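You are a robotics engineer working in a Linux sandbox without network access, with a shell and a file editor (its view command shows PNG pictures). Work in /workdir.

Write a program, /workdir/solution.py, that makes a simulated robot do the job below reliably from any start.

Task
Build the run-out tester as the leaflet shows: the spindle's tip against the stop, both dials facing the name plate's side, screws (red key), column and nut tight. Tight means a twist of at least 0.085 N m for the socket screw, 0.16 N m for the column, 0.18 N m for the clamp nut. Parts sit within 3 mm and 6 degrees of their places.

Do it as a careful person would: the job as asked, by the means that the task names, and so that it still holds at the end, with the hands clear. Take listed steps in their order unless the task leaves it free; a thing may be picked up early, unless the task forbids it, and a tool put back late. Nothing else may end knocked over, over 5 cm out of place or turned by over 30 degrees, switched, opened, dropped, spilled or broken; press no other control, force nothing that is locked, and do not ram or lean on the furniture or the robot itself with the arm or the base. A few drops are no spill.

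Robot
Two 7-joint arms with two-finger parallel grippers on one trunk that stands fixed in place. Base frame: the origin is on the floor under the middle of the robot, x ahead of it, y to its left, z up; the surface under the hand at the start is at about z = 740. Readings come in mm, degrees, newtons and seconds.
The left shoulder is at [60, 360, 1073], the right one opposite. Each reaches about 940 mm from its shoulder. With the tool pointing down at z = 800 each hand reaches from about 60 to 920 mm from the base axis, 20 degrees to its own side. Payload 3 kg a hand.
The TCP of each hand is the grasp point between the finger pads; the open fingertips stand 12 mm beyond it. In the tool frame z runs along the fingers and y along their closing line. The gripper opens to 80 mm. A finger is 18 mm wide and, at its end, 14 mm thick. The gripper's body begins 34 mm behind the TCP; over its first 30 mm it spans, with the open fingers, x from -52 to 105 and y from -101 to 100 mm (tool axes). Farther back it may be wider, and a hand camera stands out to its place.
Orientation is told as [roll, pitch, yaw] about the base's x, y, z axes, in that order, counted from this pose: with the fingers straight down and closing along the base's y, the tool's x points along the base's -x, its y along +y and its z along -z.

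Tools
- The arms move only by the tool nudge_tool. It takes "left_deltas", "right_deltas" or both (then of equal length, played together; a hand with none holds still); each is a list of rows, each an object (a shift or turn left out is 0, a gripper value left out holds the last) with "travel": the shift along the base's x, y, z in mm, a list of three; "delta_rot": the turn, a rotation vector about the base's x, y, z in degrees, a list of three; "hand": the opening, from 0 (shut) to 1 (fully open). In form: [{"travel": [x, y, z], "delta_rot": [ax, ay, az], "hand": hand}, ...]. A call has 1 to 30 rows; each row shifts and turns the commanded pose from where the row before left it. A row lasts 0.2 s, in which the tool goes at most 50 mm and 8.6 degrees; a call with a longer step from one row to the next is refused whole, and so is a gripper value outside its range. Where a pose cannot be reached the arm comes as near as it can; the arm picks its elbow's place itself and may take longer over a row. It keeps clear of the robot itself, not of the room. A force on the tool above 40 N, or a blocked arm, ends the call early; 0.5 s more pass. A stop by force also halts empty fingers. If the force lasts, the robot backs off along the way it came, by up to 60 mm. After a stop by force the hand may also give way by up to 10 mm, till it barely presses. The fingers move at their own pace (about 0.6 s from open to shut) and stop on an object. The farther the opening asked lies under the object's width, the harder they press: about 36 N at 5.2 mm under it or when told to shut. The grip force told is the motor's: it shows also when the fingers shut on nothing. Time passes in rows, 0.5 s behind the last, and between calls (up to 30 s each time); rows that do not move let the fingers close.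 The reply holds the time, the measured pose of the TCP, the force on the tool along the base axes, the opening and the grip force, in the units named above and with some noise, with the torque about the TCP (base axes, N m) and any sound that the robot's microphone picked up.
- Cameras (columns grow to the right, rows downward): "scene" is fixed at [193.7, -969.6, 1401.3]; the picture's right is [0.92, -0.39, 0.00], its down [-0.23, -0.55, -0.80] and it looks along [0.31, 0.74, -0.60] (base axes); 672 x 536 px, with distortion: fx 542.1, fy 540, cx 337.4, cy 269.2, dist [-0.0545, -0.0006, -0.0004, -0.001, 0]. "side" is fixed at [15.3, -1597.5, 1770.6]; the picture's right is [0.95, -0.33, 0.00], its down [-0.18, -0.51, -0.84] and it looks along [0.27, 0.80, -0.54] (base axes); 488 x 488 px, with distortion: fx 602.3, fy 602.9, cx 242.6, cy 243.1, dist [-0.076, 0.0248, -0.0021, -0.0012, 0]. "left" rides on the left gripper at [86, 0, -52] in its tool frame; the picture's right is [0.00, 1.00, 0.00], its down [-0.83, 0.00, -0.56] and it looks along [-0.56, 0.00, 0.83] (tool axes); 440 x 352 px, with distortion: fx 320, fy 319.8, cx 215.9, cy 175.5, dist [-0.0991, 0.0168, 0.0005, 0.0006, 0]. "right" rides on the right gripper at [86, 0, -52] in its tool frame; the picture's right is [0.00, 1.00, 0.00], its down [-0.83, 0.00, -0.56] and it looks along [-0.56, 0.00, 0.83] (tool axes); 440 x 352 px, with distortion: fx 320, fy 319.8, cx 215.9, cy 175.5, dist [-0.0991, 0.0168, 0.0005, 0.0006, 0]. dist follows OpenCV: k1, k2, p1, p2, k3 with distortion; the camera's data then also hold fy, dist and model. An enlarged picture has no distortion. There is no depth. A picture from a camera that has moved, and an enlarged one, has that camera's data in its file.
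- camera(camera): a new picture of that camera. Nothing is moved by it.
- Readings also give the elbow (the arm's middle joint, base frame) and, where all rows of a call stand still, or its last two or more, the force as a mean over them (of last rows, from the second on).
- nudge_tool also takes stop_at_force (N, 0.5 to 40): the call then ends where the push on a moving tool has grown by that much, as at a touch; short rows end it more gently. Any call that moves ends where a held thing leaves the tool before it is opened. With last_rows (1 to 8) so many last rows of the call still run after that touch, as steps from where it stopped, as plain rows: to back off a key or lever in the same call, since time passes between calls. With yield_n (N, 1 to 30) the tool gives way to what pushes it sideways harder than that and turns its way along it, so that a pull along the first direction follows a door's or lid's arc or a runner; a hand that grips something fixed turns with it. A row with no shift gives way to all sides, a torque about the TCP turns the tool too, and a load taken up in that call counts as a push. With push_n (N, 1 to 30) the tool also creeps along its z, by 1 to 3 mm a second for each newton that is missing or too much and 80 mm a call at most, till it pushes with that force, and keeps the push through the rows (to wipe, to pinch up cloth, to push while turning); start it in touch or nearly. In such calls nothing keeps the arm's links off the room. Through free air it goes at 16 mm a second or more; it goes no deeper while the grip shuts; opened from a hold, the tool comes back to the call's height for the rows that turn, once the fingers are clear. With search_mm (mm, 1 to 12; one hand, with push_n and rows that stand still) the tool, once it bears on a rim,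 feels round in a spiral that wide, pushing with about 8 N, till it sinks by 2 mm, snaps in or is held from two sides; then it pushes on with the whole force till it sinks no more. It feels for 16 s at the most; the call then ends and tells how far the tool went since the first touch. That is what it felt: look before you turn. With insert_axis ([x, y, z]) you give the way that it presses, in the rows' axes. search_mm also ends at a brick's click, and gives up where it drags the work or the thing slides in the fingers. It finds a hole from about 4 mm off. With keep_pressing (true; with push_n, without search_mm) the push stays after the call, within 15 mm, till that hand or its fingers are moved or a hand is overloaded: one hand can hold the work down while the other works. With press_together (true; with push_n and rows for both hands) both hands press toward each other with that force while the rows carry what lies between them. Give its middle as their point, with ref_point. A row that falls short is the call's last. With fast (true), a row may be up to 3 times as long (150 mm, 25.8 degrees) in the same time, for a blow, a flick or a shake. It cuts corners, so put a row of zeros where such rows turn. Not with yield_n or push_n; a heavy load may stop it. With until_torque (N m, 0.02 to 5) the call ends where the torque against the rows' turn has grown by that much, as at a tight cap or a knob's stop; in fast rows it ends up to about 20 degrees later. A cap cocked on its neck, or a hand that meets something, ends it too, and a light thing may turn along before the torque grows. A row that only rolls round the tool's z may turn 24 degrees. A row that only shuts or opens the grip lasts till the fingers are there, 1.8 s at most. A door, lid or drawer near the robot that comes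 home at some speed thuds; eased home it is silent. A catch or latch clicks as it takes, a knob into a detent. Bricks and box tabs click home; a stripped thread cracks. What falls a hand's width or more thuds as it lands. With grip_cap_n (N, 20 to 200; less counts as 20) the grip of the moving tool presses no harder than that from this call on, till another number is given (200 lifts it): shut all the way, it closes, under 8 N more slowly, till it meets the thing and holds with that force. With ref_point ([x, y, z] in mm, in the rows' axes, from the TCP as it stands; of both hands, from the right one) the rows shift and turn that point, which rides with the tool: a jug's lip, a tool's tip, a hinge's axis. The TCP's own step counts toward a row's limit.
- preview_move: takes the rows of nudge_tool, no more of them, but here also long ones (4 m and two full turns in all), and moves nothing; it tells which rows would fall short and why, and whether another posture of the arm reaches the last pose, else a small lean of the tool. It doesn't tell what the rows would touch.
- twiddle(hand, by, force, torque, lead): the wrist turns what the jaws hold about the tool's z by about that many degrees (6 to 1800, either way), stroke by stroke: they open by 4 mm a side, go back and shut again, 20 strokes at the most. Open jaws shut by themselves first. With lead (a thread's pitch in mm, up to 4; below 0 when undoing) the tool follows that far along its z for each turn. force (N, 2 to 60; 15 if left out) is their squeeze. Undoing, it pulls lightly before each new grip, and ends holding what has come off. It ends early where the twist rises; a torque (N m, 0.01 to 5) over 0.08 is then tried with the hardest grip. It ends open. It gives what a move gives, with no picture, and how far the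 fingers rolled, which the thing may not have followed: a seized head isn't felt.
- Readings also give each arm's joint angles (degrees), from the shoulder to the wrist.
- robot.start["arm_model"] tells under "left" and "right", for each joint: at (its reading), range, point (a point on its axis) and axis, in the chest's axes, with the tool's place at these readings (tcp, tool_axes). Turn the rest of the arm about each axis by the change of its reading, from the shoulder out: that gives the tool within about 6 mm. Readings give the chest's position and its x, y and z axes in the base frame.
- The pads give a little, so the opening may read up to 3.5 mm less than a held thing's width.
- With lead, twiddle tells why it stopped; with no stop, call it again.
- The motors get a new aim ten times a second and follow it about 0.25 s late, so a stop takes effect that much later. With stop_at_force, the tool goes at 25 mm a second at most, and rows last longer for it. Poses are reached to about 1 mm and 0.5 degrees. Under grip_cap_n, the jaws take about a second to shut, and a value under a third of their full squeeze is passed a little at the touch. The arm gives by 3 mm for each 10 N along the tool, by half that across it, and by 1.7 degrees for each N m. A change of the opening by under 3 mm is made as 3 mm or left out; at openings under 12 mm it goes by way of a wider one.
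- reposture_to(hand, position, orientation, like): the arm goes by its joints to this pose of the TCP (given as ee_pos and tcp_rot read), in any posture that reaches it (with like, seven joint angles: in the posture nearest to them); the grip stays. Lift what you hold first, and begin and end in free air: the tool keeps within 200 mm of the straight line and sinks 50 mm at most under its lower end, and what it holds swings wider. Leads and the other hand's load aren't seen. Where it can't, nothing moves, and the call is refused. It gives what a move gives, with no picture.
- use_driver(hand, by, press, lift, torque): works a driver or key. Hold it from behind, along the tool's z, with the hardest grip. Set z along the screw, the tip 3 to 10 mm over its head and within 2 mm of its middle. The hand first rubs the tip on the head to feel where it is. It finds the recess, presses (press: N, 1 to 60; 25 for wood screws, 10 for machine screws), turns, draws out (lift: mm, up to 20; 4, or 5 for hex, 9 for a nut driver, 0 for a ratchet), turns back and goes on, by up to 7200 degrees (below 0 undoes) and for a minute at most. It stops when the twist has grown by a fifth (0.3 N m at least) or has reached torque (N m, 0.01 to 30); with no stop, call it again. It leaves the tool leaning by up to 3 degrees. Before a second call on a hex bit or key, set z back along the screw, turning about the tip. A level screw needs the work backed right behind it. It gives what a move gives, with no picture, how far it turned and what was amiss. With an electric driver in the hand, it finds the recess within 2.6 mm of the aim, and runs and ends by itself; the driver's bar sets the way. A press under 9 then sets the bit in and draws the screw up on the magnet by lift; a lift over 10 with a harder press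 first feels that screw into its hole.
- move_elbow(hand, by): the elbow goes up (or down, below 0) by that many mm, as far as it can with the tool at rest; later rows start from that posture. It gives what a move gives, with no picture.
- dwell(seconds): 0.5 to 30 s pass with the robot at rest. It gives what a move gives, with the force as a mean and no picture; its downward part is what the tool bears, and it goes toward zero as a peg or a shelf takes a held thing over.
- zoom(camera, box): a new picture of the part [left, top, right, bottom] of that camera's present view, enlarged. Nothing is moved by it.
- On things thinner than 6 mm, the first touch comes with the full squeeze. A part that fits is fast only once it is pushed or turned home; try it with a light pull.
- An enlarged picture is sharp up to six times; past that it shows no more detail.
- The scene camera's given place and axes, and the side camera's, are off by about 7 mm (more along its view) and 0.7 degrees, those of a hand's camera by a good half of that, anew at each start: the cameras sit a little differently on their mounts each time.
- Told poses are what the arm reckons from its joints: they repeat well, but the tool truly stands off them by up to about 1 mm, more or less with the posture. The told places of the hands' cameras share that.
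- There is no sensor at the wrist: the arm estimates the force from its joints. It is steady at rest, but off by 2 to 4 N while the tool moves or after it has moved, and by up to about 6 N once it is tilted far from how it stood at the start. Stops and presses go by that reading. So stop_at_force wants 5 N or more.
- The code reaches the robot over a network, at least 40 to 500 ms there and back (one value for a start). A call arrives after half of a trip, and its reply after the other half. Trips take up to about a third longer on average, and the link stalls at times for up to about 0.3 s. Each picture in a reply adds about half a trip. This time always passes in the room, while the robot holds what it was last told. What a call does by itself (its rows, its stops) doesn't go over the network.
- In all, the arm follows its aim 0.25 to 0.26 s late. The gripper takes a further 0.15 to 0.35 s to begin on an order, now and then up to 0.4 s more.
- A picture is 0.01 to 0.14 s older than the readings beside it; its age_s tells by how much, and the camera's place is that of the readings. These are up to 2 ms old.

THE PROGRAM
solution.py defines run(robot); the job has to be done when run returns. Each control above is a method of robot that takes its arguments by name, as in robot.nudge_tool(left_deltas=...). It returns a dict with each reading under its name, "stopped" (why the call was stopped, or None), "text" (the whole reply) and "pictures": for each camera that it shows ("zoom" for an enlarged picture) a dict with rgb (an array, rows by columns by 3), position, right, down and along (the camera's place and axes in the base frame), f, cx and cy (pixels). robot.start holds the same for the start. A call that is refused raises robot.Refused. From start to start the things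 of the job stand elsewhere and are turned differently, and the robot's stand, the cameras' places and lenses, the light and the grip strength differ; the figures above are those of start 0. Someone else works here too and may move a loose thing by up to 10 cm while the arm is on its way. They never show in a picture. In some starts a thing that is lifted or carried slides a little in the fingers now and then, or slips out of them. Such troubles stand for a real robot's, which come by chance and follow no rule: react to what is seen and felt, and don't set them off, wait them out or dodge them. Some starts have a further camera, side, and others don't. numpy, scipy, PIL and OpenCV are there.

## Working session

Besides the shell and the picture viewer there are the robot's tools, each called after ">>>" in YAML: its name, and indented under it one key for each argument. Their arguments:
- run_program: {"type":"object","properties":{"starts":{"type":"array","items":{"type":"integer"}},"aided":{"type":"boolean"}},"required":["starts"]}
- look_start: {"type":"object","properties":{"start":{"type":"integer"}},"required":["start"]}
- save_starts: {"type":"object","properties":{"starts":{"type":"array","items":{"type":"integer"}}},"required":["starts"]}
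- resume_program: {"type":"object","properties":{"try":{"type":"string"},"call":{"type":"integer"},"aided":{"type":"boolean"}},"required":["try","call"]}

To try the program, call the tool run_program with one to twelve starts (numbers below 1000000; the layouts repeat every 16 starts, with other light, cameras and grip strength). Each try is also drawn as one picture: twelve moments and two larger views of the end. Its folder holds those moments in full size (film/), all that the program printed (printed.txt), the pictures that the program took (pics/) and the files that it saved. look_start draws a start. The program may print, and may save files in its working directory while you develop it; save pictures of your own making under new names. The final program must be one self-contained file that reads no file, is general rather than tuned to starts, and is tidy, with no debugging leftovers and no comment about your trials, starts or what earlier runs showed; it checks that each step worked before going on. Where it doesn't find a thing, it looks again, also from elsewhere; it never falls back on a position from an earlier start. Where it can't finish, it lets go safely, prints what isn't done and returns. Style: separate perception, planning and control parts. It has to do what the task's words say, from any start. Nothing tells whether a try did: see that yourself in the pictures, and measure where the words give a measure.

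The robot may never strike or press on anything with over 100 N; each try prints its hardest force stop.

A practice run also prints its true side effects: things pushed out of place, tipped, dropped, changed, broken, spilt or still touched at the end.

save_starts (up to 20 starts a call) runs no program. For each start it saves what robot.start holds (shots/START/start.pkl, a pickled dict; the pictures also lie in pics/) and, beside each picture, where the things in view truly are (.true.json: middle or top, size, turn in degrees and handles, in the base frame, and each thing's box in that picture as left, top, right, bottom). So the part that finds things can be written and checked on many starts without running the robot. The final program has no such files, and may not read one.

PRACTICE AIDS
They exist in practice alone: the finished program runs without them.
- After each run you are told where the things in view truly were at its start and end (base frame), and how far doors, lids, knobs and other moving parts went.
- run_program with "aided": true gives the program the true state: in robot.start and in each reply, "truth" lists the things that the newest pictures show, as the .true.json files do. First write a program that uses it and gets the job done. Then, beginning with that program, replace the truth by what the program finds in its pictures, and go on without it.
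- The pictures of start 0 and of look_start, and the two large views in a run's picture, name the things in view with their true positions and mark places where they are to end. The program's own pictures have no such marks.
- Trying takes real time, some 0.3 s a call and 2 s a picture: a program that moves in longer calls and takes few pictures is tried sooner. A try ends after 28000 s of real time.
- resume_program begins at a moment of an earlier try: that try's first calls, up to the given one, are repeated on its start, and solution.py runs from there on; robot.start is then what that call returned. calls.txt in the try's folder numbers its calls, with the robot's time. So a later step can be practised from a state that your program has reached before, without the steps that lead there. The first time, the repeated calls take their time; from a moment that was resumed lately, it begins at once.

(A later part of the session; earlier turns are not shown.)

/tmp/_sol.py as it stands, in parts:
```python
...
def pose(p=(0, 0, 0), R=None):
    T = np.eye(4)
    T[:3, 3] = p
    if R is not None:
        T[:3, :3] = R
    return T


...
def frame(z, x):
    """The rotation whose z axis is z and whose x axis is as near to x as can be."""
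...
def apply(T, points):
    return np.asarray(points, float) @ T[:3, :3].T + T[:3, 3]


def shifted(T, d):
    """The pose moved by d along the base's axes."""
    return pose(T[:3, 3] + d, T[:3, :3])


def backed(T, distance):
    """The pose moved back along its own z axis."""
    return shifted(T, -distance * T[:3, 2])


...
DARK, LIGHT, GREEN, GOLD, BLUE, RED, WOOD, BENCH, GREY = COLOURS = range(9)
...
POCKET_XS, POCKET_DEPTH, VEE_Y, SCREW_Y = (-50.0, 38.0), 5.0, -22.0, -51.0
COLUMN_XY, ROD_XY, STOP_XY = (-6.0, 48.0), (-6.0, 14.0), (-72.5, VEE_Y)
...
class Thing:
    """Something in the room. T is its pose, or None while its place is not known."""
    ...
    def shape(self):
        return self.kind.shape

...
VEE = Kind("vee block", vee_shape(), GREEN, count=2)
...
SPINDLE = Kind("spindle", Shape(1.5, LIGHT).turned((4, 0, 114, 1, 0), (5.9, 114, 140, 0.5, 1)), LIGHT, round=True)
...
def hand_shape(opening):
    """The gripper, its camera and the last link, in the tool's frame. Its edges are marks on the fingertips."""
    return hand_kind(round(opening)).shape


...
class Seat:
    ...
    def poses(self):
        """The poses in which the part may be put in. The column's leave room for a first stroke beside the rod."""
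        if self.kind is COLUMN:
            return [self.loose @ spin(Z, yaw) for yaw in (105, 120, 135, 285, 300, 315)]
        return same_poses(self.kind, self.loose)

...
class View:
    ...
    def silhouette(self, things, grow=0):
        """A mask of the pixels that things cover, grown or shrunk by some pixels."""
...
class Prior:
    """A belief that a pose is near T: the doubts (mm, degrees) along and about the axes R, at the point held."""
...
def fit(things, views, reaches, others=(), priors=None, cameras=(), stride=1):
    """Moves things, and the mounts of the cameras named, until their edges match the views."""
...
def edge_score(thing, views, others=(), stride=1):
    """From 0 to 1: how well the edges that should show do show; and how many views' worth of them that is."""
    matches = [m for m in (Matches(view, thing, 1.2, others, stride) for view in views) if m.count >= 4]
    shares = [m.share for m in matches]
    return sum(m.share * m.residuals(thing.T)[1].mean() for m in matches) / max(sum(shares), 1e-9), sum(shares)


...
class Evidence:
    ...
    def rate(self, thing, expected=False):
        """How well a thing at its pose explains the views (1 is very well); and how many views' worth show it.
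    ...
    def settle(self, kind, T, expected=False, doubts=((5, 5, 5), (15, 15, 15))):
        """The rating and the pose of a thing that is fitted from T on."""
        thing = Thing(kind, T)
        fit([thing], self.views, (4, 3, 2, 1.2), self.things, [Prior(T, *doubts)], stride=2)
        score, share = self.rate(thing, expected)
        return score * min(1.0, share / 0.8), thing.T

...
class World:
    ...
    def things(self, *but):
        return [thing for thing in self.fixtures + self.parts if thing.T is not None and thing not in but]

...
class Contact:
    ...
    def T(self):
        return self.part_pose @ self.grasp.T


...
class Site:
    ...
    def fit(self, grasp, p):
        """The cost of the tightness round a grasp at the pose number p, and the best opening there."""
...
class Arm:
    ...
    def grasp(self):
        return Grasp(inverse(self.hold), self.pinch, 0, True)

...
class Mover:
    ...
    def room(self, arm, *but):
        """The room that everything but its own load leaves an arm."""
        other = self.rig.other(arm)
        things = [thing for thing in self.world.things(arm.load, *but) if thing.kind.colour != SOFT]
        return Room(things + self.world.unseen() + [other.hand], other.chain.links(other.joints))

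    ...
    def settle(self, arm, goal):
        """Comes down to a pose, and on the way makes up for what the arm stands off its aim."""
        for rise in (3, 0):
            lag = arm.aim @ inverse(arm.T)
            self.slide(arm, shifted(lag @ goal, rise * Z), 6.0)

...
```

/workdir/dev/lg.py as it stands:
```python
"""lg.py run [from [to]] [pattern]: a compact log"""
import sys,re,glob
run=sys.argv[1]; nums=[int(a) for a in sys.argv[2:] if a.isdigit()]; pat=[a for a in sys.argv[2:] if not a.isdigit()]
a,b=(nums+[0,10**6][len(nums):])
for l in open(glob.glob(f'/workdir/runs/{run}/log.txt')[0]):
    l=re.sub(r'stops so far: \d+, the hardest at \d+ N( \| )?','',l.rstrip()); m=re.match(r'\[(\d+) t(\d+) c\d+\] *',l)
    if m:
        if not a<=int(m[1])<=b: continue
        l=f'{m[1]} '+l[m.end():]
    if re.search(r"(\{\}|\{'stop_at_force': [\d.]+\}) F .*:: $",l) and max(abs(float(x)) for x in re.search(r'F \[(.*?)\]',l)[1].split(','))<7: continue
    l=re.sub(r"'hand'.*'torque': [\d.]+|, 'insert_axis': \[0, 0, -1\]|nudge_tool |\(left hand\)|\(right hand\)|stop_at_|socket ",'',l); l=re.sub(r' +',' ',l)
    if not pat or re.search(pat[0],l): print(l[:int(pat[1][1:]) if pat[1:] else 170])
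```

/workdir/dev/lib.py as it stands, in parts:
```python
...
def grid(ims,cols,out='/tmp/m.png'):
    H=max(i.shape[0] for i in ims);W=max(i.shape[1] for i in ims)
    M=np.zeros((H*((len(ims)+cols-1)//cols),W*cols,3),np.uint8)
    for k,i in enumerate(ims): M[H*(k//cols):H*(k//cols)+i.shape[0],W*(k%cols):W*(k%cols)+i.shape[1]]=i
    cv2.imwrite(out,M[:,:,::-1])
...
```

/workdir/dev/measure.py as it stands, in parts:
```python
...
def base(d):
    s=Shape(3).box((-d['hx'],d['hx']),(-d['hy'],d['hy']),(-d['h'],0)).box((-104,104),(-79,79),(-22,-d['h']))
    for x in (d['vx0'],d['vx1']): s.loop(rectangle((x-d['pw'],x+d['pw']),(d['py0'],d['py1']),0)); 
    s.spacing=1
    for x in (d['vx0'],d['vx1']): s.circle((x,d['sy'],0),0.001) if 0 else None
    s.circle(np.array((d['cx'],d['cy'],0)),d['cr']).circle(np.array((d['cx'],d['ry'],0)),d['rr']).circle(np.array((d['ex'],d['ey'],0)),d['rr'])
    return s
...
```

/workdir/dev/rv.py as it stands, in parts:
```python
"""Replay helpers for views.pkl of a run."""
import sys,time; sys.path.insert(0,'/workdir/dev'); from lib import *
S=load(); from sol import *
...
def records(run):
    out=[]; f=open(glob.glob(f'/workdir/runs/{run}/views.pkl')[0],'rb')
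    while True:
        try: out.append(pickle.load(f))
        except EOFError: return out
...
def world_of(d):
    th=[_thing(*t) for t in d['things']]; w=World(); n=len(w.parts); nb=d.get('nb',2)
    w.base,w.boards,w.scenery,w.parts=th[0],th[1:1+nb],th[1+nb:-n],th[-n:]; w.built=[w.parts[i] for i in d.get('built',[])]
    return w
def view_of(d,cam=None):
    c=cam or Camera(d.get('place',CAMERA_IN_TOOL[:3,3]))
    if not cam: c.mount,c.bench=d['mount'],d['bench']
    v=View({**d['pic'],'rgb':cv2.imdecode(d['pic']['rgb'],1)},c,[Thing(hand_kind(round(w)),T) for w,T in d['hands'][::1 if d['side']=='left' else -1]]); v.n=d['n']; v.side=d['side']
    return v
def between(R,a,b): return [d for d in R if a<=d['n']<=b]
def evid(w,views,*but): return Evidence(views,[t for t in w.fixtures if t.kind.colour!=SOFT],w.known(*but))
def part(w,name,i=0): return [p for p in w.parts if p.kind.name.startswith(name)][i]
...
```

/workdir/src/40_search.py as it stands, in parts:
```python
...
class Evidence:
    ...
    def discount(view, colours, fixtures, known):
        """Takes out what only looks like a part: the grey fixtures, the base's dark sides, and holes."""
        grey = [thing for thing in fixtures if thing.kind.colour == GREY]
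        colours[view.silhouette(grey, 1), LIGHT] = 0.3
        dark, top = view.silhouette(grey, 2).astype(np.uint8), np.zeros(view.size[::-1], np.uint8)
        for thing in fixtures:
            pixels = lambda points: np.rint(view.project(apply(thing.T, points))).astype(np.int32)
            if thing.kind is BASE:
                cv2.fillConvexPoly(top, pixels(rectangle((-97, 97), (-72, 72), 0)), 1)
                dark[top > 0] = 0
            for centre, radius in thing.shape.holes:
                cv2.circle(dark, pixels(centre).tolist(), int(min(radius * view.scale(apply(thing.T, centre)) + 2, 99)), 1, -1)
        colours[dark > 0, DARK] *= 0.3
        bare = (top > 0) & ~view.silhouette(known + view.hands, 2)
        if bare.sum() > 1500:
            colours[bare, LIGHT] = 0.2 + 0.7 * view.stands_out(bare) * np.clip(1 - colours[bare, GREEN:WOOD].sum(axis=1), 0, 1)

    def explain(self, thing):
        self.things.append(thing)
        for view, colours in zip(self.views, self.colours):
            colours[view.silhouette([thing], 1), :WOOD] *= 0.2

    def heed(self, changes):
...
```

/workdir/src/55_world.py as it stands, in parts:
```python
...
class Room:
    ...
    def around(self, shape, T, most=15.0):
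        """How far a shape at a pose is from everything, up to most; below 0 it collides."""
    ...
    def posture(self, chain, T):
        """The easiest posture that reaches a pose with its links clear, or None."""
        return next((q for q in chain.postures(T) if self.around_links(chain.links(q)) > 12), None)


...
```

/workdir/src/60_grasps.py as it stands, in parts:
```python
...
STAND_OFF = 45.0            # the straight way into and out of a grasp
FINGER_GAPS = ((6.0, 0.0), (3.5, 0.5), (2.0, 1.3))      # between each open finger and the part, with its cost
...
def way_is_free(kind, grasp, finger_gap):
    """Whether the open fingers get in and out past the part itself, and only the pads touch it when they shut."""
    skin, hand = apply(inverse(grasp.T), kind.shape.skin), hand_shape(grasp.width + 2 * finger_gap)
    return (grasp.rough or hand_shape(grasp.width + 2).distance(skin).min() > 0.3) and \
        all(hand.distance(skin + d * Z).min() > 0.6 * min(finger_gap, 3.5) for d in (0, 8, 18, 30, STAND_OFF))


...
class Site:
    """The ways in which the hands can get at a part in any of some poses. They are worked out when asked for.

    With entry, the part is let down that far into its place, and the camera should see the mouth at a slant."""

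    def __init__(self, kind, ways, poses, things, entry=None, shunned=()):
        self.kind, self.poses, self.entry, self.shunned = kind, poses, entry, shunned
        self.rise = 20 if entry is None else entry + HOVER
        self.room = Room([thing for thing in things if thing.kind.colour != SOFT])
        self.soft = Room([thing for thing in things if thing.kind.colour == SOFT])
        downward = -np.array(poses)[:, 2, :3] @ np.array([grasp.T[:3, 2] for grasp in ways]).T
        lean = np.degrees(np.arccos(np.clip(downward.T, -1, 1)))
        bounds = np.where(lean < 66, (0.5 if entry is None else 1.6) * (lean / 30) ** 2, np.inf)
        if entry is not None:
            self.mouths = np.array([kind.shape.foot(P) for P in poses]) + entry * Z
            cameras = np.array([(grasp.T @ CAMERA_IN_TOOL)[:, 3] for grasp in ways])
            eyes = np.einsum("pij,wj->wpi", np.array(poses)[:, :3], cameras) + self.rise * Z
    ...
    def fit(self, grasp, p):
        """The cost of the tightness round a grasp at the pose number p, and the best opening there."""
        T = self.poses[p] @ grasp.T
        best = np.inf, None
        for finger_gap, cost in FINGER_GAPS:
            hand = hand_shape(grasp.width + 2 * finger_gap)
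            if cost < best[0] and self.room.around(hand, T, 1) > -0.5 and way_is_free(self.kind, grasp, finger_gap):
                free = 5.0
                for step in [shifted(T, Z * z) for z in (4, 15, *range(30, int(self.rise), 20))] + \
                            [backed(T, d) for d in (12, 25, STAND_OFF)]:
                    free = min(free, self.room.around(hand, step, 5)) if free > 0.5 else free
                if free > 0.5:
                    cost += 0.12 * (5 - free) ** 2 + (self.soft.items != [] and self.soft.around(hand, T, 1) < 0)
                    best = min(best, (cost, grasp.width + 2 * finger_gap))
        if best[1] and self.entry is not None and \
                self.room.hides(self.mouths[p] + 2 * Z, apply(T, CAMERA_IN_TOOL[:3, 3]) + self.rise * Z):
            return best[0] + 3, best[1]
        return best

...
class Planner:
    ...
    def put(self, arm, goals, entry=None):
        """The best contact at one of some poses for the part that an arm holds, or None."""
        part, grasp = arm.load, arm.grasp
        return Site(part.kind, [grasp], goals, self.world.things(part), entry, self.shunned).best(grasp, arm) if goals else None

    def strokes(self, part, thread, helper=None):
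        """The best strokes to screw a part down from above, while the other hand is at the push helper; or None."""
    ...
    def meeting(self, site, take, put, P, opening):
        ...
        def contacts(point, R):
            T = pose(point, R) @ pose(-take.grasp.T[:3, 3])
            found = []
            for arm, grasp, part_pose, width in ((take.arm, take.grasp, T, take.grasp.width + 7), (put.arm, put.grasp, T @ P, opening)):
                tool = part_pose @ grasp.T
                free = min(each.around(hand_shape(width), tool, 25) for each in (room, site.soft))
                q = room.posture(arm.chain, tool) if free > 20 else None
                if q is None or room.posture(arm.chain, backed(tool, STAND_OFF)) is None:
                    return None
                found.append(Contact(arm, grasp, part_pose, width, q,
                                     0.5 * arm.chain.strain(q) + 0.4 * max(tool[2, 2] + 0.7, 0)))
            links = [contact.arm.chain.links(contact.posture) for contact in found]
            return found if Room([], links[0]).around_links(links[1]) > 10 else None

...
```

View /tmp/m.png

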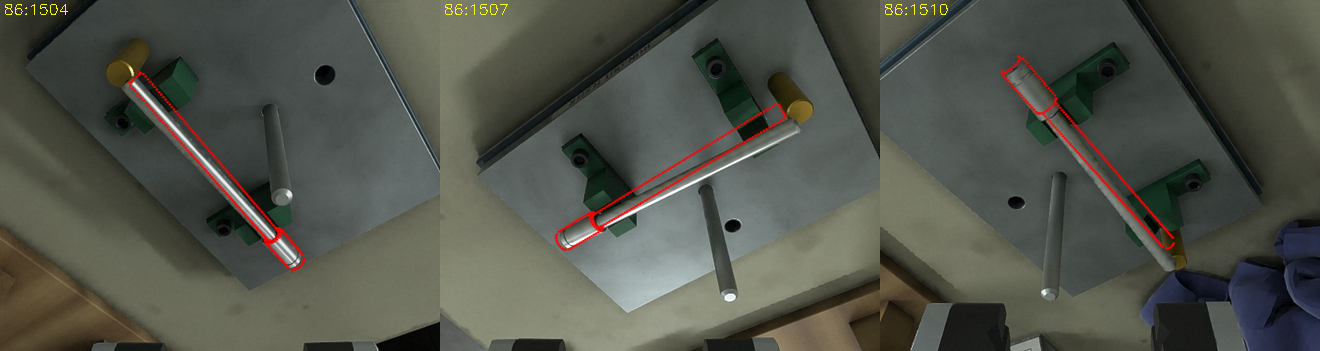

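```bash
cd /workdir; cat > /tmp/t7.py <<'E'
import sys,re; sys.path.insert(0,'/workdir/dev')
from rv import *
np.set_printoptions(suppress=True,precision=2)
R=records('041_start101')
ds=[d for d in between(R,440,453) if d['pic']['f']>330]
w=world_of(between(R,453,453)[0]); p=part(w,'spindle'); o=w.things(p); T0=w.base.T@pose((STOP_XY[0]+12,VEE_Y,27.66),frame(X,Z))
vs=[view_of(d) for d in ds]; print([v.n for v in vs],[round(v.f[0]) for v in vs])
for v in vs:
    s=Thing(SPINDLE,T0); fit([s],[v],(3,2,1.2),o,[Prior(T0,(1.0,)*3,(2.0,)*3)])
    ve=[Thing(q.kind,q.T) for q in w.built if q.kind is VEE]
    print(v.n,'%.2f'%edge_score(Thing(SPINDLE,T0),[v],o)[0],'%.2f'%edge_score(s,[v],o)[0],w.base.T[:3,:3].T@(s.centre-apply(T0,s.shape.centre)),'vees',[round(edge_score(q,[v],w.things(q))[0],2) for q in w.built if q.kind is VEE],'rate',np.round(evid(w,[v],p).rate(s),2))
ws=[view_of(d) for d in between(R,448,453) if d['n']>448]
e=evid(w,ws,p); print([v.n for v in ws]); print(e.settle(SPINDLE,T0)[0],e.rate(Thing(SPINDLE,T0)),e.rate(Thing(SPINDLE,T0),True))
ims=[]
for v,c in zip(ws,e.colours): ims+= [np.dstack([(255*c[...,LIGHT]).astype(np.uint8)]*3)]
grid(ims,3)
E
python /tmp/t7.py
```

```text
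[440, 443, 446, 449, 451, 453] [449, 462, 461, 406, 399, 400]
440 0.17 0.40 [-0.43  1.02  0.01] vees [] rate [0.45 1.  ]
443 0.34 0.42 [-0.39 -0.52 -0.23] vees [] rate [0.19 1.  ]
446 0.33 0.42 [-0.38  0.19 -0.75] vees [] rate [0.46 1.  ]
449 0.34 0.40 [-0.27  0.22 -0.58] vees [] rate [0.52 1.  ]
451 0.43 0.53 [-0.55  0.18 -0.26] vees [] rate [0.64 1.  ]
453 0.35 0.43 [-0.09 -0.48 -0.05] vees [] rate [0.25 1.  ]
[449, 451, 453]
0.1657538870061485 (np.float64(0.3260687542347067), np.float64(3.0)) (np.float64(0.2783125518130959), np.float64(3.0))
```

View /tmp/m.png

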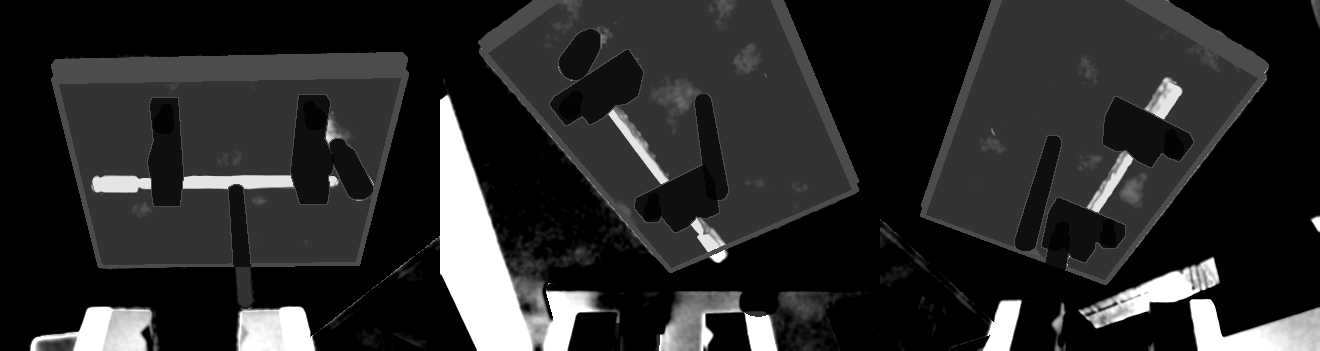

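```bash
cd /workdir; rm -rf /tmp/src_041; cp -r src /tmp/src_041; cat > /tmp/e1.py <<'E'
import sys; sys.path.insert(0,'/workdir/dev'); from edit import sub
sub('/workdir/src/40_search.py',
("""        colours[view.silhouette(grey, 1), LIGHT] = 0.3
""","""        vees = view.silhouette([thing for thing in known if thing.kind is VEE], -2)
        colours[view.silhouette(grey, 1) & ~vees, LIGHT] = 0.3
"""),
("""        self.things.append(thing)
        for view, colours in zip(self.views, self.colours):
            colours[view.silhouette([thing], 1), :WOOD] *= 0.2
""","""        \"\"\"Takes a thing's pixels out of the search; steel still counts in front of a vee block.\"\"\"
        self.things.append(thing)
        fading = [1.0 if colour >= WOOD or (thing.kind, colour) == (VEE, LIGHT) else 0.2 for colour in COLOURS]
        for view, colours in zip(self.views, self.colours):
            colours[view.silhouette([thing], 1)] *= fading
"""))
sub('/workdir/src/60_grasps.py',
("""    With entry, the part is let down that far into its place, and the camera should see the mouth at a slant.\"\"\"

    def __init__(self, kind, ways, poses, things, entry=None, shunned=()):
        self.kind, self.poses, self.entry, self.shunned = kind, poses, entry, shunned
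""","""    With entry, the part is let down that far into its place, and the camera should see the mouth at a slant.
    A grasp by which the part is held already has turned out a little off its plan, and may be that much tighter.\"\"\"

    def __init__(self, kind, ways, poses, things, entry=None, shunned=(), held=False):
        self.kind, self.poses, self.entry, self.shunned, self.held = kind, poses, entry, shunned, held
"""),
("""        T = self.poses[p] @ grasp.T
        best = np.inf, None
        for finger_gap, cost in FINGER_GAPS:
            hand = hand_shape(grasp.width + 2 * finger_gap)
            if cost < best[0] and self.room.around(hand, T, 1) > -0.5 and way_is_free(self.kind, grasp, finger_gap):
                free = 5.0
                for step in [shifted(T, Z * z) for z in (4, 15, *range(30, int(self.rise), 20))] + \\
                            [backed(T, d) for d in (12, 25, STAND_OFF)]:
                    free = min(free, self.room.around(hand, step, 5)) if free > 0.5 else free
                if free > 0.5:
                    cost += 0.12 * (5 - free) ** 2 + (self.soft.items != [] and self.soft.around(hand, T, 1) < 0)
                    best = min(best, (cost, grasp.width + 2 * finger_gap))
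""","""        T, slack = self.poses[p] @ grasp.T, 1.5 * self.held
        best = np.inf, None
        for finger_gap, cost in FINGER_GAPS:
            hand = hand_shape(grasp.width + 2 * finger_gap)
            there = self.room.around(hand, T, 1.5) if cost < best[0] else -np.inf
            if there > -0.5 - slack and (self.held or way_is_free(self.kind, grasp, finger_gap)):
                free = 5.0
                for step in [shifted(T, Z * z) for z in (4, 15, *range(30, int(self.rise), 20))] + \\
                            [backed(T, d) for d in (12, 25, STAND_OFF)]:
                    free = min(free, self.room.around(hand, step, 5)) if free > 0.5 - slack else free
                if free > 0.5 - slack:
                    cost += 0.12 * (5 - free) ** 2 + (self.soft.items != [] and self.soft.around(hand, T, 1) < 0)
                    best = min(best, (cost + 0.7 * (1.5 - there) * (self.entry is not None), grasp.width + 2 * finger_gap))
"""),
("""        part, grasp = arm.load, arm.grasp
        return Site(part.kind, [grasp], goals, self.world.things(part), entry, self.shunned).best(grasp, arm) if goals else None
""","""        part, grasp = arm.load, arm.grasp
        site = goals and Site(part.kind, [grasp], goals, self.world.things(part), entry, self.shunned, held=True)
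        return site.best(grasp, arm) if site else None
"""),
("""                free = min(each.around(hand_shape(width), tool, 25) for each in (room, site.soft))
                q = room.posture(arm.chain, tool) if free > 20 else None
""","""                clear = all(each.around(hand_shape(width), backed(tool, d), 25) > 20
                            for d in (0, STAND_OFF / 2, STAND_OFF) for each in (room, site.soft))
                q = room.posture(arm.chain, tool) if clear else None
"""))
E
python /tmp/e1.py; python dev/build.py >/dev/null; python /tmp/t7.py | tail -1; python /tmp/t3.py | grep "^put" | cut -c1-60; grep -n "def around" -A14 src/55_world.py | grep -n "least < -1"
```

```text
0.410443839948155 (np.float64(0.5918595273418776), np.float64(3.0)) (np.float64(0.5192381186213251), np.float64(3.0))
put Contact(arm=<sol.Arm object at 0x7f221610aa50>, grasp=Gr
put Contact(arm=<sol.Arm object at 0x7f2204cf0b00>, grasp=Gr
put Contact(arm=<sol.Arm object at 0x7f2204d10a50>, grasp=Gr
put Contact(arm=<sol.Arm object at 0x7f2204cf0b00>, grasp=Gr
put Contact(arm=<sol.Arm object at 0x7f2204d10a50>, grasp=Gr
9:111-            if least < -1:
```

```bash
cd /workdir; python dev/lg.py 041_start96 690 760 . x200 | grep -v "refit base" | head -40; echo; python dev/lg.py 041_start104 700 745 . x200 | grep -v "refit base" | head -30
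```

```text
692 sight 1.34 [-0.2 0.2 -0.8] 2.4
695 gripped w 27.1 missed [-0.6 0.5 1.2] F [-0.7 -1.7 3.1]
697 in_hand 0.81 [-0.3, -0.0, 0.1] [-0. 0.3 -0. ]
702 in_hand 0.86 [1.1, 0.0, -0.7] [ 0. -0.1 0. ]
705 sight 1.25 [ 1.3 -0.5 -1.9] 2.3
708 gripped w 27.3 missed [ 0.8 -0.2 -0. ] F [-2.1 -2.2 -1. ]
713 in_hand 0.70 [-0.5, -0.1, 0.3] [ 0.1 -0.1 0. ]
719 in_hand 0.73 [0.0, 0.1, 0.1] [ 0. -0.1 0. ]
719 offset [-0.45 0.08 -0. ]
722 r 13 {'force': 8.0} F [-1.0, 0.2, -1.4] Tz 0.11 w 27.3 z 851.0 yaw -1 :: stopped in row 11 : FORCE;
723 r 3 {'push_n': 12, 'search_mm': 4} F [-1.4, 1.1, 2.7] Tz 0.02 w 27.3 z 850.7 yaw 0 :: the right tool went since the first touch: [0.3, -1.4, 0.1] | stopped in row 3 : it sank and bears again, or i
724 ! lower the washer did not go in
724 ! put the washer did not go in
724 ===== put washer 52min
728 in_hand 0.72 [-0.0, 0.0, -0.0] [ 0. -0.1 0. ]
728 offset [-0.59 0.33 -0. ]
731 r 12 {'force': 8.0} F [-2.1, 0.2, 0.6] Tz 0.1 w 27.3 z 851.1 yaw -1 :: stopped in row 10 : FORCE;
732 r 3 {'push_n': 12, 'search_mm': 4} F [-2.1, 1.6, -1.0] Tz 0.06 w 27.3 z 850.7 yaw -1 :: the right tool went since the first touch: [1.0, -0.8, 0.0] | stopped in row 3 : it sank and bears again, or
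733 ! lower the washer did not go in
733 ! put the washer did not go in
739 r 13 {'force': 6.0} F [-2.9, -0.8, -0.8] Tz 0.04 w 27.3 z 752.7 yaw 44 :: stopped in row 13 : FORCE;
745 shows end stop True 0.73
751 shows spindle True 0.46
754 shows gauge arm True 0.73
754 ===== put washer 54min
756 refit gauge 0.53 [0. 0. 0.] [0. 0. 0.]
759 confirm washer True 1.32 None [535.6, -177.5, 744.0] z[-0.0, -0.0, 1.0] yaw-142
759 plan washer 1.9 r w28 o40 lean0 c0.1 G[0.0, 0.0, 12.0] | r w28 o40 lean0 c0.9 G[0.0, 0.0, 12.0]

705 in_hand 0.72 [-0.3, 0.1, 0.2] [ 0.2 -0.3 0. ]
705 offset [-0.1 0.31 0. ]
708 r 13 {'force': 8.0} F [0.3, -0.9, -0.5] Tz -0.2 w 27.0 z 865.9 yaw 9 :: stopped in row 5 : FORCE;
709 r 3 {'push_n': 12, 'search_mm': 4} F [-0.7, -1.1, 1.5] Tz -0.18 w 27.0 z 851.2 yaw 8 :: the right tool went since the first touch: [-0.2, -0.2, -14.4] | stopped in row 3 : it sank and bears again,
710 r 3 {'push_n': 12, 'search_mm': 4} F [-0.6, 0.2, 2.1] Tz -0.16 w 27.0 z 851.2 yaw 8 :: the right tool went since the first touch: [-0.3, -0.6, 0.6] | stopped in row 3 : it sank and bears again, or
711 ! lower the washer did not go in
711 ! put the washer did not go in
711 ===== put washer 44min
715 in_hand 0.74 [-0.2, -0.1, -0.0] [0. 0.3 0. ]
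715 offset [-0.04 0.25 0. ]
718 r 13 {'force': 8.0} F [1.0, -0.2, -0.8] Tz -0.13 w 27.0 z 865.6 yaw 9 :: stopped in row 5 : FORCE;
719 r 3 {'push_n': 12, 'search_mm': 4} F [1.3, 0.6, 0.4] Tz -0.09 w 27.0 z 851.2 yaw 9 :: the right tool went since the first touch: [-0.6, -0.1, -14.4] | stopped in row 3 : it sank and bears again, o
720 r 3 {'push_n': 12, 'search_mm': 4} F [0.0, 0.4, 1.2] Tz -0.16 w 27.0 z 851.2 yaw 9 :: the right tool went since the first touch: [0.1, -0.9, 0.6] | stopped in row 3 : it sank and bears again, or i
721 ! lower the washer did not go in
721 ! put the washer did not go in
733 shows end stop True 0.71
739 shows spindle True 0.41
742 shows gauge arm True 0.65
742 ===== put washer 46min
```

```bash
cd /workdir; cat src/89_tightening.py
```

```text
# ======================================================================================
# Control: tightening
# ======================================================================================

SEATED = 2.2        # how far a threaded part may seem to stand above its seat and yet be down
LOOK_OVER = 18.0    # how high the key's tip is over a socket while that is looked at
KEY_TWIST = 0.3     # N m; the wrist's own friction counts toward it
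PECKS = ((0, 0), (0, 0), (0, 0), (0.8, 0), (-0.8, 0))       # where the key tries for a socket, in turn


class Tightener:
    def __init__(self, rig, world, mover, eyes, fitter):
        self.rig, self.world, self.mover, self.eyes, self.fitter = rig, world, mover, eyes, fitter
        self.handler, self.planner = fitter.handler, fitter.handler.planner

    def free_arc(self, arm, start, about, angle, step):
        """As much of a turn about the vertical through a point, from a pose on, as the room and the wrist allow."""
        room, hand = self.mover.room(arm), hand_shape(arm.width + 8)
        path = arc(start, about, np.clip(angle, *arm.chain.roll_left(arm.joints)), step)
        return list(itertools.takewhile(lambda T: room.around(hand, T, 3) > 2, path))

    # ---- with the key

    def drive(self, seat, key):
        """Runs a socket screw down with the key, stroke by stroke, and tightens it."""
        base, head = self.world.base, seat.T[:3, 3] + (SCREW_LENGTH + seat.thread.length) * Z
        if any(arm.load is key and not arm.grasp.coaxial for arm in self.rig.arms):
            self.fitter.stow(key)
        arm = self.fitter.bring(key, base, [pose(head + 6 * Z, turn(Z, yaw)) for yaw in range(0, 360, 30)], 0, coaxial=True).arm
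        try:
            socket = self.find_socket(arm, apply(seat.part.T, SCREW_LENGTH * Z))
            self.feel_tip(arm, socket)
            self.run_down(arm, socket, seat.thread)
        finally:
            self.draw_out(arm)
        if self.eyes.height_over(arm, seat) > SEATED:
            raise Failure("the socket screw is not down")

    def draw_out(self, arm):
        """Lifts the key out of a socket; where it binds, it is eased round."""
        for angle in (-4, -4, 12):
            if self.mover.slide(arm, shifted(arm.aim, LOOK_OVER * Z), 4.0, 12.0):
                return
            self.mover.slide(arm, arm.aim @ spin(Z, angle))

    def with_tip_at(self, arm, point, yaw=None):
        """The tool pose that has the key upright, its tip at a point and its handle along yaw."""
        return pose(point, turn(Z, heading(arm.load.T[:3, 0]) if yaw is None else yaw)) @ inverse(arm.hold)

    def swing_over(self, arm, socket, angle):
        """Lifts the key to where the camera sees the socket past it, and turns it by up to so much."""
        lift = glide(arm.aim, shifted(arm.aim, (socket[2] + LOOK_OVER - arm.load.T[2, 3]) * Z), 8.0)
        self.rig.play(arm, lift + lift[-1:] + self.free_arc(arm, lift[-1], socket, angle, 25), fast=True)

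    def find_socket(self, arm, near):
        """The middle of a screw's socket, as seen from two sides."""
        lines = [self.eyes.socket(arm, near)[0]]
        self.swing_over(arm, near, 160 if arm.chain.roll_left(arm.joints)[1] > 120 else -160)
        lines.append(self.eyes.socket(arm, near)[0])
        if angle_between(lines[0][1], lines[1][1]) < 15 or np.linalg.norm(crossing(lines) - near) > 8:
            raise Failure("the screw's socket could not be placed")
        return crossing(lines)

    def feel_tip(self, arm, socket):
        """The camera tells on which sight line the key's tip is; a touch on the screw's rim tells how far along."""
        key = arm.load
        self.mover.slide(arm, self.with_tip_at(arm, socket + 6 * Z + 3.5 * key.T[:3, 1]), 6.0)
        if self.mover.slide(arm, shifted(arm.aim, -13 * Z), 1.2, 6.0):
            raise Failure("the key did not meet the screw")
        sight = key.T[:3, 3] - apply(arm.T, arm.camera.place)
        arm.holds(key, shifted(key.T, sight / sight[2] * (socket[2] + COUNTERSINK - key.T[2, 3])))

    def run_down(self, arm, socket, thread):
        """Before each stroke the socket is looked at: for how its flats stand, and for how far down it has gone."""
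        misses, spare = 0, thread.length + 4
        while misses < len(PECKS) and spare > 0:
            self.swing_over(arm, socket, 360)
            self.mover.straighten(arm)
            sight, flat = self.eyes.socket(arm, socket)
            off = crossing([sight, (socket, Z)]) - socket
            if np.linalg.norm(off[:2]) > 1.6 or abs(off[2]) > 4.5:
                raise Failure("the screw is not where it was")
            socket = socket + 0.5 * off[2] * Z
            if not self.enter(arm, socket + off * (1, 1, 0), flat, PECKS[misses]):
                misses += 1
                continue
            roll = arm.joints[6]
            if self.key_stroke(arm, socket, thread):
                return
            sunk = thread.pitch * abs(arm.joints[6] - roll) / 360
            misses, spare, socket = 0, spare - max(sunk, 0.3), socket - sunk * Z
        raise Failure("the key does not turn the screw")

    def enter(self, arm, socket, flat, offset):
        """Turns the key to suit the socket and lets it down; tells whether it has gone in."""
        yaw = heading(arm.load.T[:3, 0])
        yaw -= (yaw - flat + 6) % 60 - 6
        over = self.with_tip_at(arm, socket + 4 * Z + turn(Z, yaw) @ (*offset, 0), yaw)
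        self.mover.slide(arm, over, 5.0)
        self.mover.slide(arm, shifted(over, (over @ arm.hold - arm.load.T)[:3, 3] - 7 * Z), 2.5)
        if arm.load.T[2, 3] > socket[2] + 2.8:
            raise Failure("the key has slid in the fingers")
        return arm.load.T[2, 3] < socket[2] + 0.35

    def key_stroke(self, arm, socket, thread):
        """Turns the key clockwise as far as it goes; tells whether the screw is tight: it then stops the key again and again."""
        def stopped(angle, step, **options):
            start = shifted(arm.aim, (arm.load.T - arm.aim @ arm.hold)[:3, 3] * (1, 1, 0))
            path = self.free_arc(arm, start, socket, angle, step)
            path = [shifted(T, -thread.pitch * step * count / 360 * Z) for count, T in enumerate(path)]
            return bool(path) and bool(self.rig.play(arm, path, until_torque=KEY_TWIST, **options)["stopped"])

        tight = stopped(-360, 25, fast=True) and stopped(-20, 2) and stopped(-12, 2)
        self.mover.slide(arm, arc(arm.aim, socket, 4, 4)[0])
        return tight

    # ---- by hand

    def start_thread(self, contact):
        """Turns a part that has just been set on its thread for as far as there is room, so that the thread takes."""
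        arm = contact.arm
        path = self.free_arc(arm, arm.aim, arm.load.T[:3, 3], -90, 6)
        if path:
            self.rig.play(arm, path, until_torque=0.25)

    def tighten(self, seat, gauge_seat):
        """Tightens the column or the nut by hand. The nut would drag the gauge arm round, so the other hand bars that."""
        plan = seat.kind is NUT and self.planner.steadied_strokes(seat.part, seat.thread, gauge_seat)
        plan = plan or self.planner.strokes(seat.part, seat.thread)
        if plan is None:
            raise Failure(f"there is no room to turn the {seat.kind.name}")
        if plan.helper is None:
            self.mover.park(self.rig.other(plan.arm))
            return self.turn_down(seat, plan)
        with self.fitter.fingers_at(plan.helper) as push:
            self.mover.slide(push.arm, shifted(push.T, (push.arm.aim - push.arm.T)[:3, 3]), 1.0, 6.0)
            self.turn_down(seat, plan)

    def turn_down(self, seat, plan):
        """Screws a part down between the fingers, stroke by stroke, till it is tight.

        The arm's own friction can stop a stroke, so it takes several stops in a row. Weak fingers slip under the
        twist that is tried first; they make more turns than the thread has, and then try the least twist slowly."""
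        part, thread, arm, start = seat.part, seat.thread, plan.arm, plan.start
        self.rig.grip(arm, thread.opening)
        self.mover.travel(arm, backed(start, STAND_OFF), plan.posture, start)
        left = self.eyes.height_over(arm, seat)
        start = pose(apply(part.T, thread.grip_height * Z), start[:3, :3])
        self.mover.slide(arm, backed(start, 8), 4.0, 10.0)
        self.mover.settle(arm, start)
        lowest = shifted(arm.aim, -left * Z)

        def stops(count, degrees, span, pace, twist):
            """Whether, within so many degrees, the twist ends so many strokes in a row early."""
            nonlocal left
            streak = 0
            while streak < count and degrees > 0:
                turned, stopped = self.stroke(arm, shifted(lowest, left * Z), span, thread, pace if left < SEATED else 10, twist)
                streak = streak + 1 if stopped and turned < 45 else 0
                left, degrees = max(0.0, left - thread.pitch * turned / 360), degrees - turned
            return streak == count

        try:
            tight = stops(3, 360 * (thread.length + 2.5) / thread.pitch, plan.span, thread.pace, 1.6 * thread.twist) or \
                stops(2, 400, 40, 3, thread.twist)
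        finally:
            self.handler.let_go(arm, thread.opening)
        if self.eyes.height_over(arm, seat) > SEATED or not tight:
            raise Failure(f"the {part.kind.name} did not get tight")

    def stroke(self, arm, start, span, thread, pace, twist):
        """Takes a new grip at a pose and turns clockwise, pace degrees a row, till the twist has grown by so much.

        The hand comes to the pose the same way round, so that the joints' friction does not count as twist.
        Returns how far it turned, and whether the twist stopped it."""
        before = arc(start, start[:3, 3], 4, 4)[-1]
        if self.rig.play(arm, glide(arm.aim, before, turn_step=20) + [start])["stopped"]:
            raise Failure("the hand met something while it took a new grip")
        self.rig.grip(arm, 0)
        if abs(arm.width - thread.width + 1) > 3:
            raise Failure("the fingers did not get their grip")
        reply = self.rig.play(arm, arc(arm.aim, arm.aim[:3, 3], -span, pace), until_torque=twist)
        turned = gap(start, arm.T)[1]
        self.rig.grip(arm, thread.opening)
        return turned, bool(reply["stopped"])
```

```bash
cd /workdir; python dev/lg.py 041_start109 318 385 . x170 | grep -v "refit\|offset" | head -48; echo; python dev/lg.py 041_start100 340 420 . x170 | grep -v "refit\|offset" | head -60
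```

```text
318 0.189 [ 0.04 -0.12 -0.39] 0 tip [ -1.6 0.1 106.7]
320 0.191 [-0.01 -0.18 2.87] 57 tip [ -2.2 0.9 106.7]
320 found [481.5 -38.5 779.7] [-0.7 -0.4 1.4]
322 r 11 {'force': 6.0} F [1.3, 0.6, 1.1] Tz 0.13 w 14.4 z 885.8 yaw 176 :: stopped in row 9 : FORCE;
322 felt [ -1.2 0.9 104.9] [1.3 0.6 1.1]
324 0.168 [-0.08 0.04 -1.72] 6 tip [ -1.3 0. 104.9]
326 r 3 {} F [-0.4, 0.8, 11.7] Tz 0.12 w 14.4 z 885.8 yaw -174 ::
326 enter False (0, 0) z778.9 q7 -140.8 [0. 0.2 2.1] F [-0.4 0.8 11.7]
328 0.170 [ 0.08 -0.04 -1.43] 0 tip [ -1.4 1.1 104.9]
330 enter True (0, 0) z778.2 q7 -195.1 [ 1.2 0.5 -0.8] F [2.3 1.9 3.9]
332 key_stroke False [ 50. 15. -13. 131. 10. 35. 94.] Tz [np.float64(0.14), np.float64(0.15), np.float64(0.05), np.float64(0.09)] w 14.4 z 776.2
334 0.161 [ 0.4 -0.3 -0. ] 0 tip [ -2.4 0.6 104.8]
336 enter True (0, 0) z777.4 q7 -136.0 [ 0.6 0.3 -1. ] F [ 0.9 -0.6 4.6]
338 key_stroke False [ 54. 15. -16. 131. 12. 34. 93.] Tz [np.float64(0.07), np.float64(0.1), np.float64(0.09), np.float64(0.05)] w 14.4 z 775.3
340 move_elbow r 0 {'hand': 'right', 'by': 150} F [1.2, 0.7, -0.9] Tz 0.17 w 14.4 z 897.5 yaw -129 :: right hand out of reach, approached as far as the arm can: row 1
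341 0.170 [-0.06 0.05 -0.81] 0 tip [ -2.5 0.4 104.8]
343 enter True (0, 0) z776.3 q7 -132.3 [ 1.3 0.3 -0.4] F [1.1 1. 6. ]
345 key_stroke False [ 46. 15. -10. 132. 9. 34. 92.] Tz [np.float64(0.1), np.float64(0.07), np.float64(0.08), np.float64(0.11)] w 14.4 z 775.0
347 move_elbow r 0 {'hand': 'right', 'by': 150} F [1.4, 2.1, 1.0] Tz 0.18 w 14.4 z 896.7 yaw -127 :: right hand out of reach, approached as far as the arm can: row 1
348 0.170 [ 0.03 -0.02 -0.12] 3 tip [ -3.1 0.3 104.8]
350 enter True (0, 0) z775.6 q7 -135.3 [ 0.2 0.4 -0.7] F [ 2.1 -1.3 5.1]
352 key_stroke False [ 47. 15. -10. 132. 10. 34. 91.] Tz [np.float64(0.19), np.float64(0.09), np.float64(0.11), np.float64(0.11)] w 14.4 z 774.2
354 move_elbow r 0 {'hand': 'right', 'by': 150} F [0.6, 0.5, -0.7] Tz -0.01 w 14.4 z 895.3 yaw -128 :: right hand out of reach, approached as far as the arm can: row 1
355 0.168 [-0.1 0.08 -0.39] 0 tip [ -2.7 0.5 104.8]
357 r 4 {} F [-0.5, -1.7, 14.4] Tz 0.02 w 14.4 z 882.8 yaw -180 ::
357 ! enter the key has slid in the fingers
358 ! finish the key has slid in the fingers
362 shows screw True 0.68
362 ===== finish screw 27min
367 in_hand 0.45 [-0.6, 0.1, 0.9] [ 0. -0. -0.1]
368 0.186 [-0.14 -0.05 -3.39] 0 tip [ -3.1 0.6 105.8]
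370 0.162 [-0.22 0.12 -0.14] 30 tip [ -3.3 0.2 105.8]
370 found [482. -38.2 776.7] [-0.5 -0.6 -2.1]
372 r 11 {'force': 6.0} F [-0.1, 0.4, 1.9] Tz 0.14 w 14.4 z 882.8 yaw -120 :: stopped in row 7 : FORCE;
372 felt [ -2.8 0.2 104.9] [-0.1 0.4 1.9]
374 0.159 [-0.2 0.1 -0.01] 27 tip [ -2.9 0.2 104.9]
376 enter True (0, 0) z776.7 q7 -164.7 [0.4 0.2 0.1] F [ 0.6 -0.6 6.6]
378 key_stroke False [ 60. 16. -23. 131. 16. 34. 92.] Tz [np.float64(0.18), np.float64(0.12), np.float64(0.08), np.float64(0.08)] w 14.4 z 773.6
380 move_elbow r 0 {'hand': 'right', 'by': 150} F [0.4, 1.3, -0.4] Tz 0.1 w 14.4 z 898.5 yaw -132 :: right hand out of reach, approached as far as the arm can: row 1
381 0.166 [-0.12 0.1 0.87] 42 tip [ -3.3 -0. 104.9]
383 enter True (0, 0) z776.4 q7 -175.4 [ 0.2 0.2 -0.4] F [1. 0.6 4.2]
385 key_stroke False [ 47. 15. -10. 131. 10. 34. 92.] Tz [np.float64(0.12), np.float64(0.25), np.float64(0.1), np.float64(0.09)] w 14.4 z 775.0

341 key_stroke False [ -5. 22. 42. 127. -24. 39. -182.] Tz [np.float64(0.07), np.float64(0.08), np.float64(-0.03), np.float64(-0.02)] w 14.2 z 774.1
343 0.192 [ 0.12 -0.07 -0.12] 3 tip [ 3.3 0.3 106.3]
345 enter True (0, 0) z776.2 q7 101.1 [-0.1 -0.1 -2. ] F [-0.2 1. 0.9]
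347 key_stroke False [ -11. 25. 48. 126. -30. 41. -177.] Tz [np.float64(0.05), np.float64(0.07), np.float64(0.01), np.float64(-0.05)] w 14.2 z 773.2
349 0.188 [ 0.02 -0.02 0.86] 6 tip [ 3.2 0.6 106.3]
351 enter True (0, 0) z775.9 q7 47.8 [ 0.4 -0.3 -2.7] F [0.2 0.2 0.5]
353 key_stroke False [ -16. 28. 54. 126. -35. 42. -174.] Tz [np.float64(0.04), np.float64(-0.03), np.float64(0.08), np.float64(0.05)] w 14.2 z 772.6
355 0.192 [ 0.1 -0.08 -0.64] 3 tip [ 3.3 0.7 106.3]
357 enter True (0, 0) z774.9 q7 47.0 [ 0.8 -0.4 -2.4] F [0.9 0.7 1.6]
359 key_stroke False [ -20. 31. 58. 126. -40. 44. -172.] Tz [np.float64(0.06), np.float64(0.01), np.float64(-0.03), np.float64(0.04)] w 14.2 z 772.0
361 0.196 [-0.1 0.09 0.32] 9 tip [ 4. 1.1 106.3]
363 l 3 {} F [-1.1, 1.2, 7.2] Tz -0.09 w 14.2 z 881.7 yaw 9 ::
363 enter False (0, 0) z774.5 q7 54.0 [-0.8 -0.3 0.9] F [-1.1 1.2 7.2]
365 0.170 [ 0.02 -0.01 -0.18] 6 tip [ 5.6 0.5 106.2]
367 l 4 {} F [-3.0, 0.1, 22.6] Tz 0.1 w 14.2 z 886.7 yaw 66 ::
367 ! enter the key has slid in the fingers
368 ! finish the key has slid in the fingers
372 shows screw True 0.63
372 ===== finish screw 25min
377 in_hand 0.46 [-0.2, -0.1, 0.5] [-0.5 -0. -0.3]
378 0.167 [-0.24 -0.03 -3.87] 9 tip [ 5.7 1.3 106.7]
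380 0.189 [ 0.1 -0.03 -2.9 ] 6 tip [ 5.4 1.1 106.7]
380 found [495.6 28. 775.2] [-0.1 0.2 -3.3]
382 l 11 {'force': 6.0} F [-1.1, 0.1, 0.0] Tz -0.05 w 14.2 z 886.4 yaw 75 :: stopped in row 5 : FORCE;
382 felt [ 3.8 1.2 110. ] [-1.1 0.1 0. ]
384 0.196 [ 0.05 -0.02 -0.59] 9 tip [ 4. 1.5 110. ]
386 enter True (0, 0) z774.9 q7 103.7 [-0.1 -0.3 -2. ] F [-0.9 0.5 1.8]
388 key_stroke False [ 7. 20. 30. 126. -18. 40. -184.] Tz [np.float64(0.09), np.float64(-0.04), np.float64(-0.06), np.float64(0.02)] w 14.2 z 772.1
390 0.183 [-0.21 0.12 -0.3 ] 9 tip [ 4.3 1.2 109.9]
392 l 3 {} F [-3.5, 1.4, 5.9] Tz 0.12 w 14.1 z 884.5 yaw 8 ::
392 enter False (0, 0) z773.9 q7 46.9 [-0.1 0.1 0.6] F [-3.5 1.4 5.9]
394 0.190 [-0.07 0.02 0.32] 9 tip [ 5.3 1.3 109.9]
396 l 3 {} F [-1.6, -0.1, 8.1] Tz -0.01 w 14.1 z 884.8 yaw 69 ::
396 enter False (0, 0) z774.1 q7 106.9 [-0.4 -1. 0.7] F [-1.6 -0.1 8.1]
398 0.187 [-0.02 0.01 -0.43] 9 tip [ 6.4 0.5 109.8]
400 l 3 {} F [-3.0, 2.2, 13.5] Tz 0.0 w 14.1 z 888.0 yaw 68 ::
400 ! enter the key has slid in the fingers
401 ! finish the key has slid in the fingers
407 in_hand 0.50 [-0.1, -0.1, 1.0] [-0.7 -0.6 -0.2]
410 l 28 {'force': 8.0} F [-0.2, -0.2, -1.1] Tz 0.02 w 14.1 z 864.0 yaw -87 :: stopped in row 28 : FORCE;
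411 l 3 {'push_n': 12, 'search_mm': 4} F [-0.3, 1.0, 7.8] Tz -0.03 w 14.1 z 863.0 yaw -89 :: the left tool went since the first touch: [0.1, 0.3, -1.0]
412 l 3 {'push_n': 12, 'search_mm': 4} F [0.0, -0.8, 7.4] Tz 0.09 w 14.1 z 862.5 yaw -88 :: the left tool went since the first touch: [0.6, -0.4, -0.6]
412 lowered [ 2.5 -0.2 1.6] [ 0.1 0.1 -0.4] F [ 0. -0.8 7.4]
416 shows key True 0.68
419 shows screw True 0.35
419 ===== finish screw 29min
```

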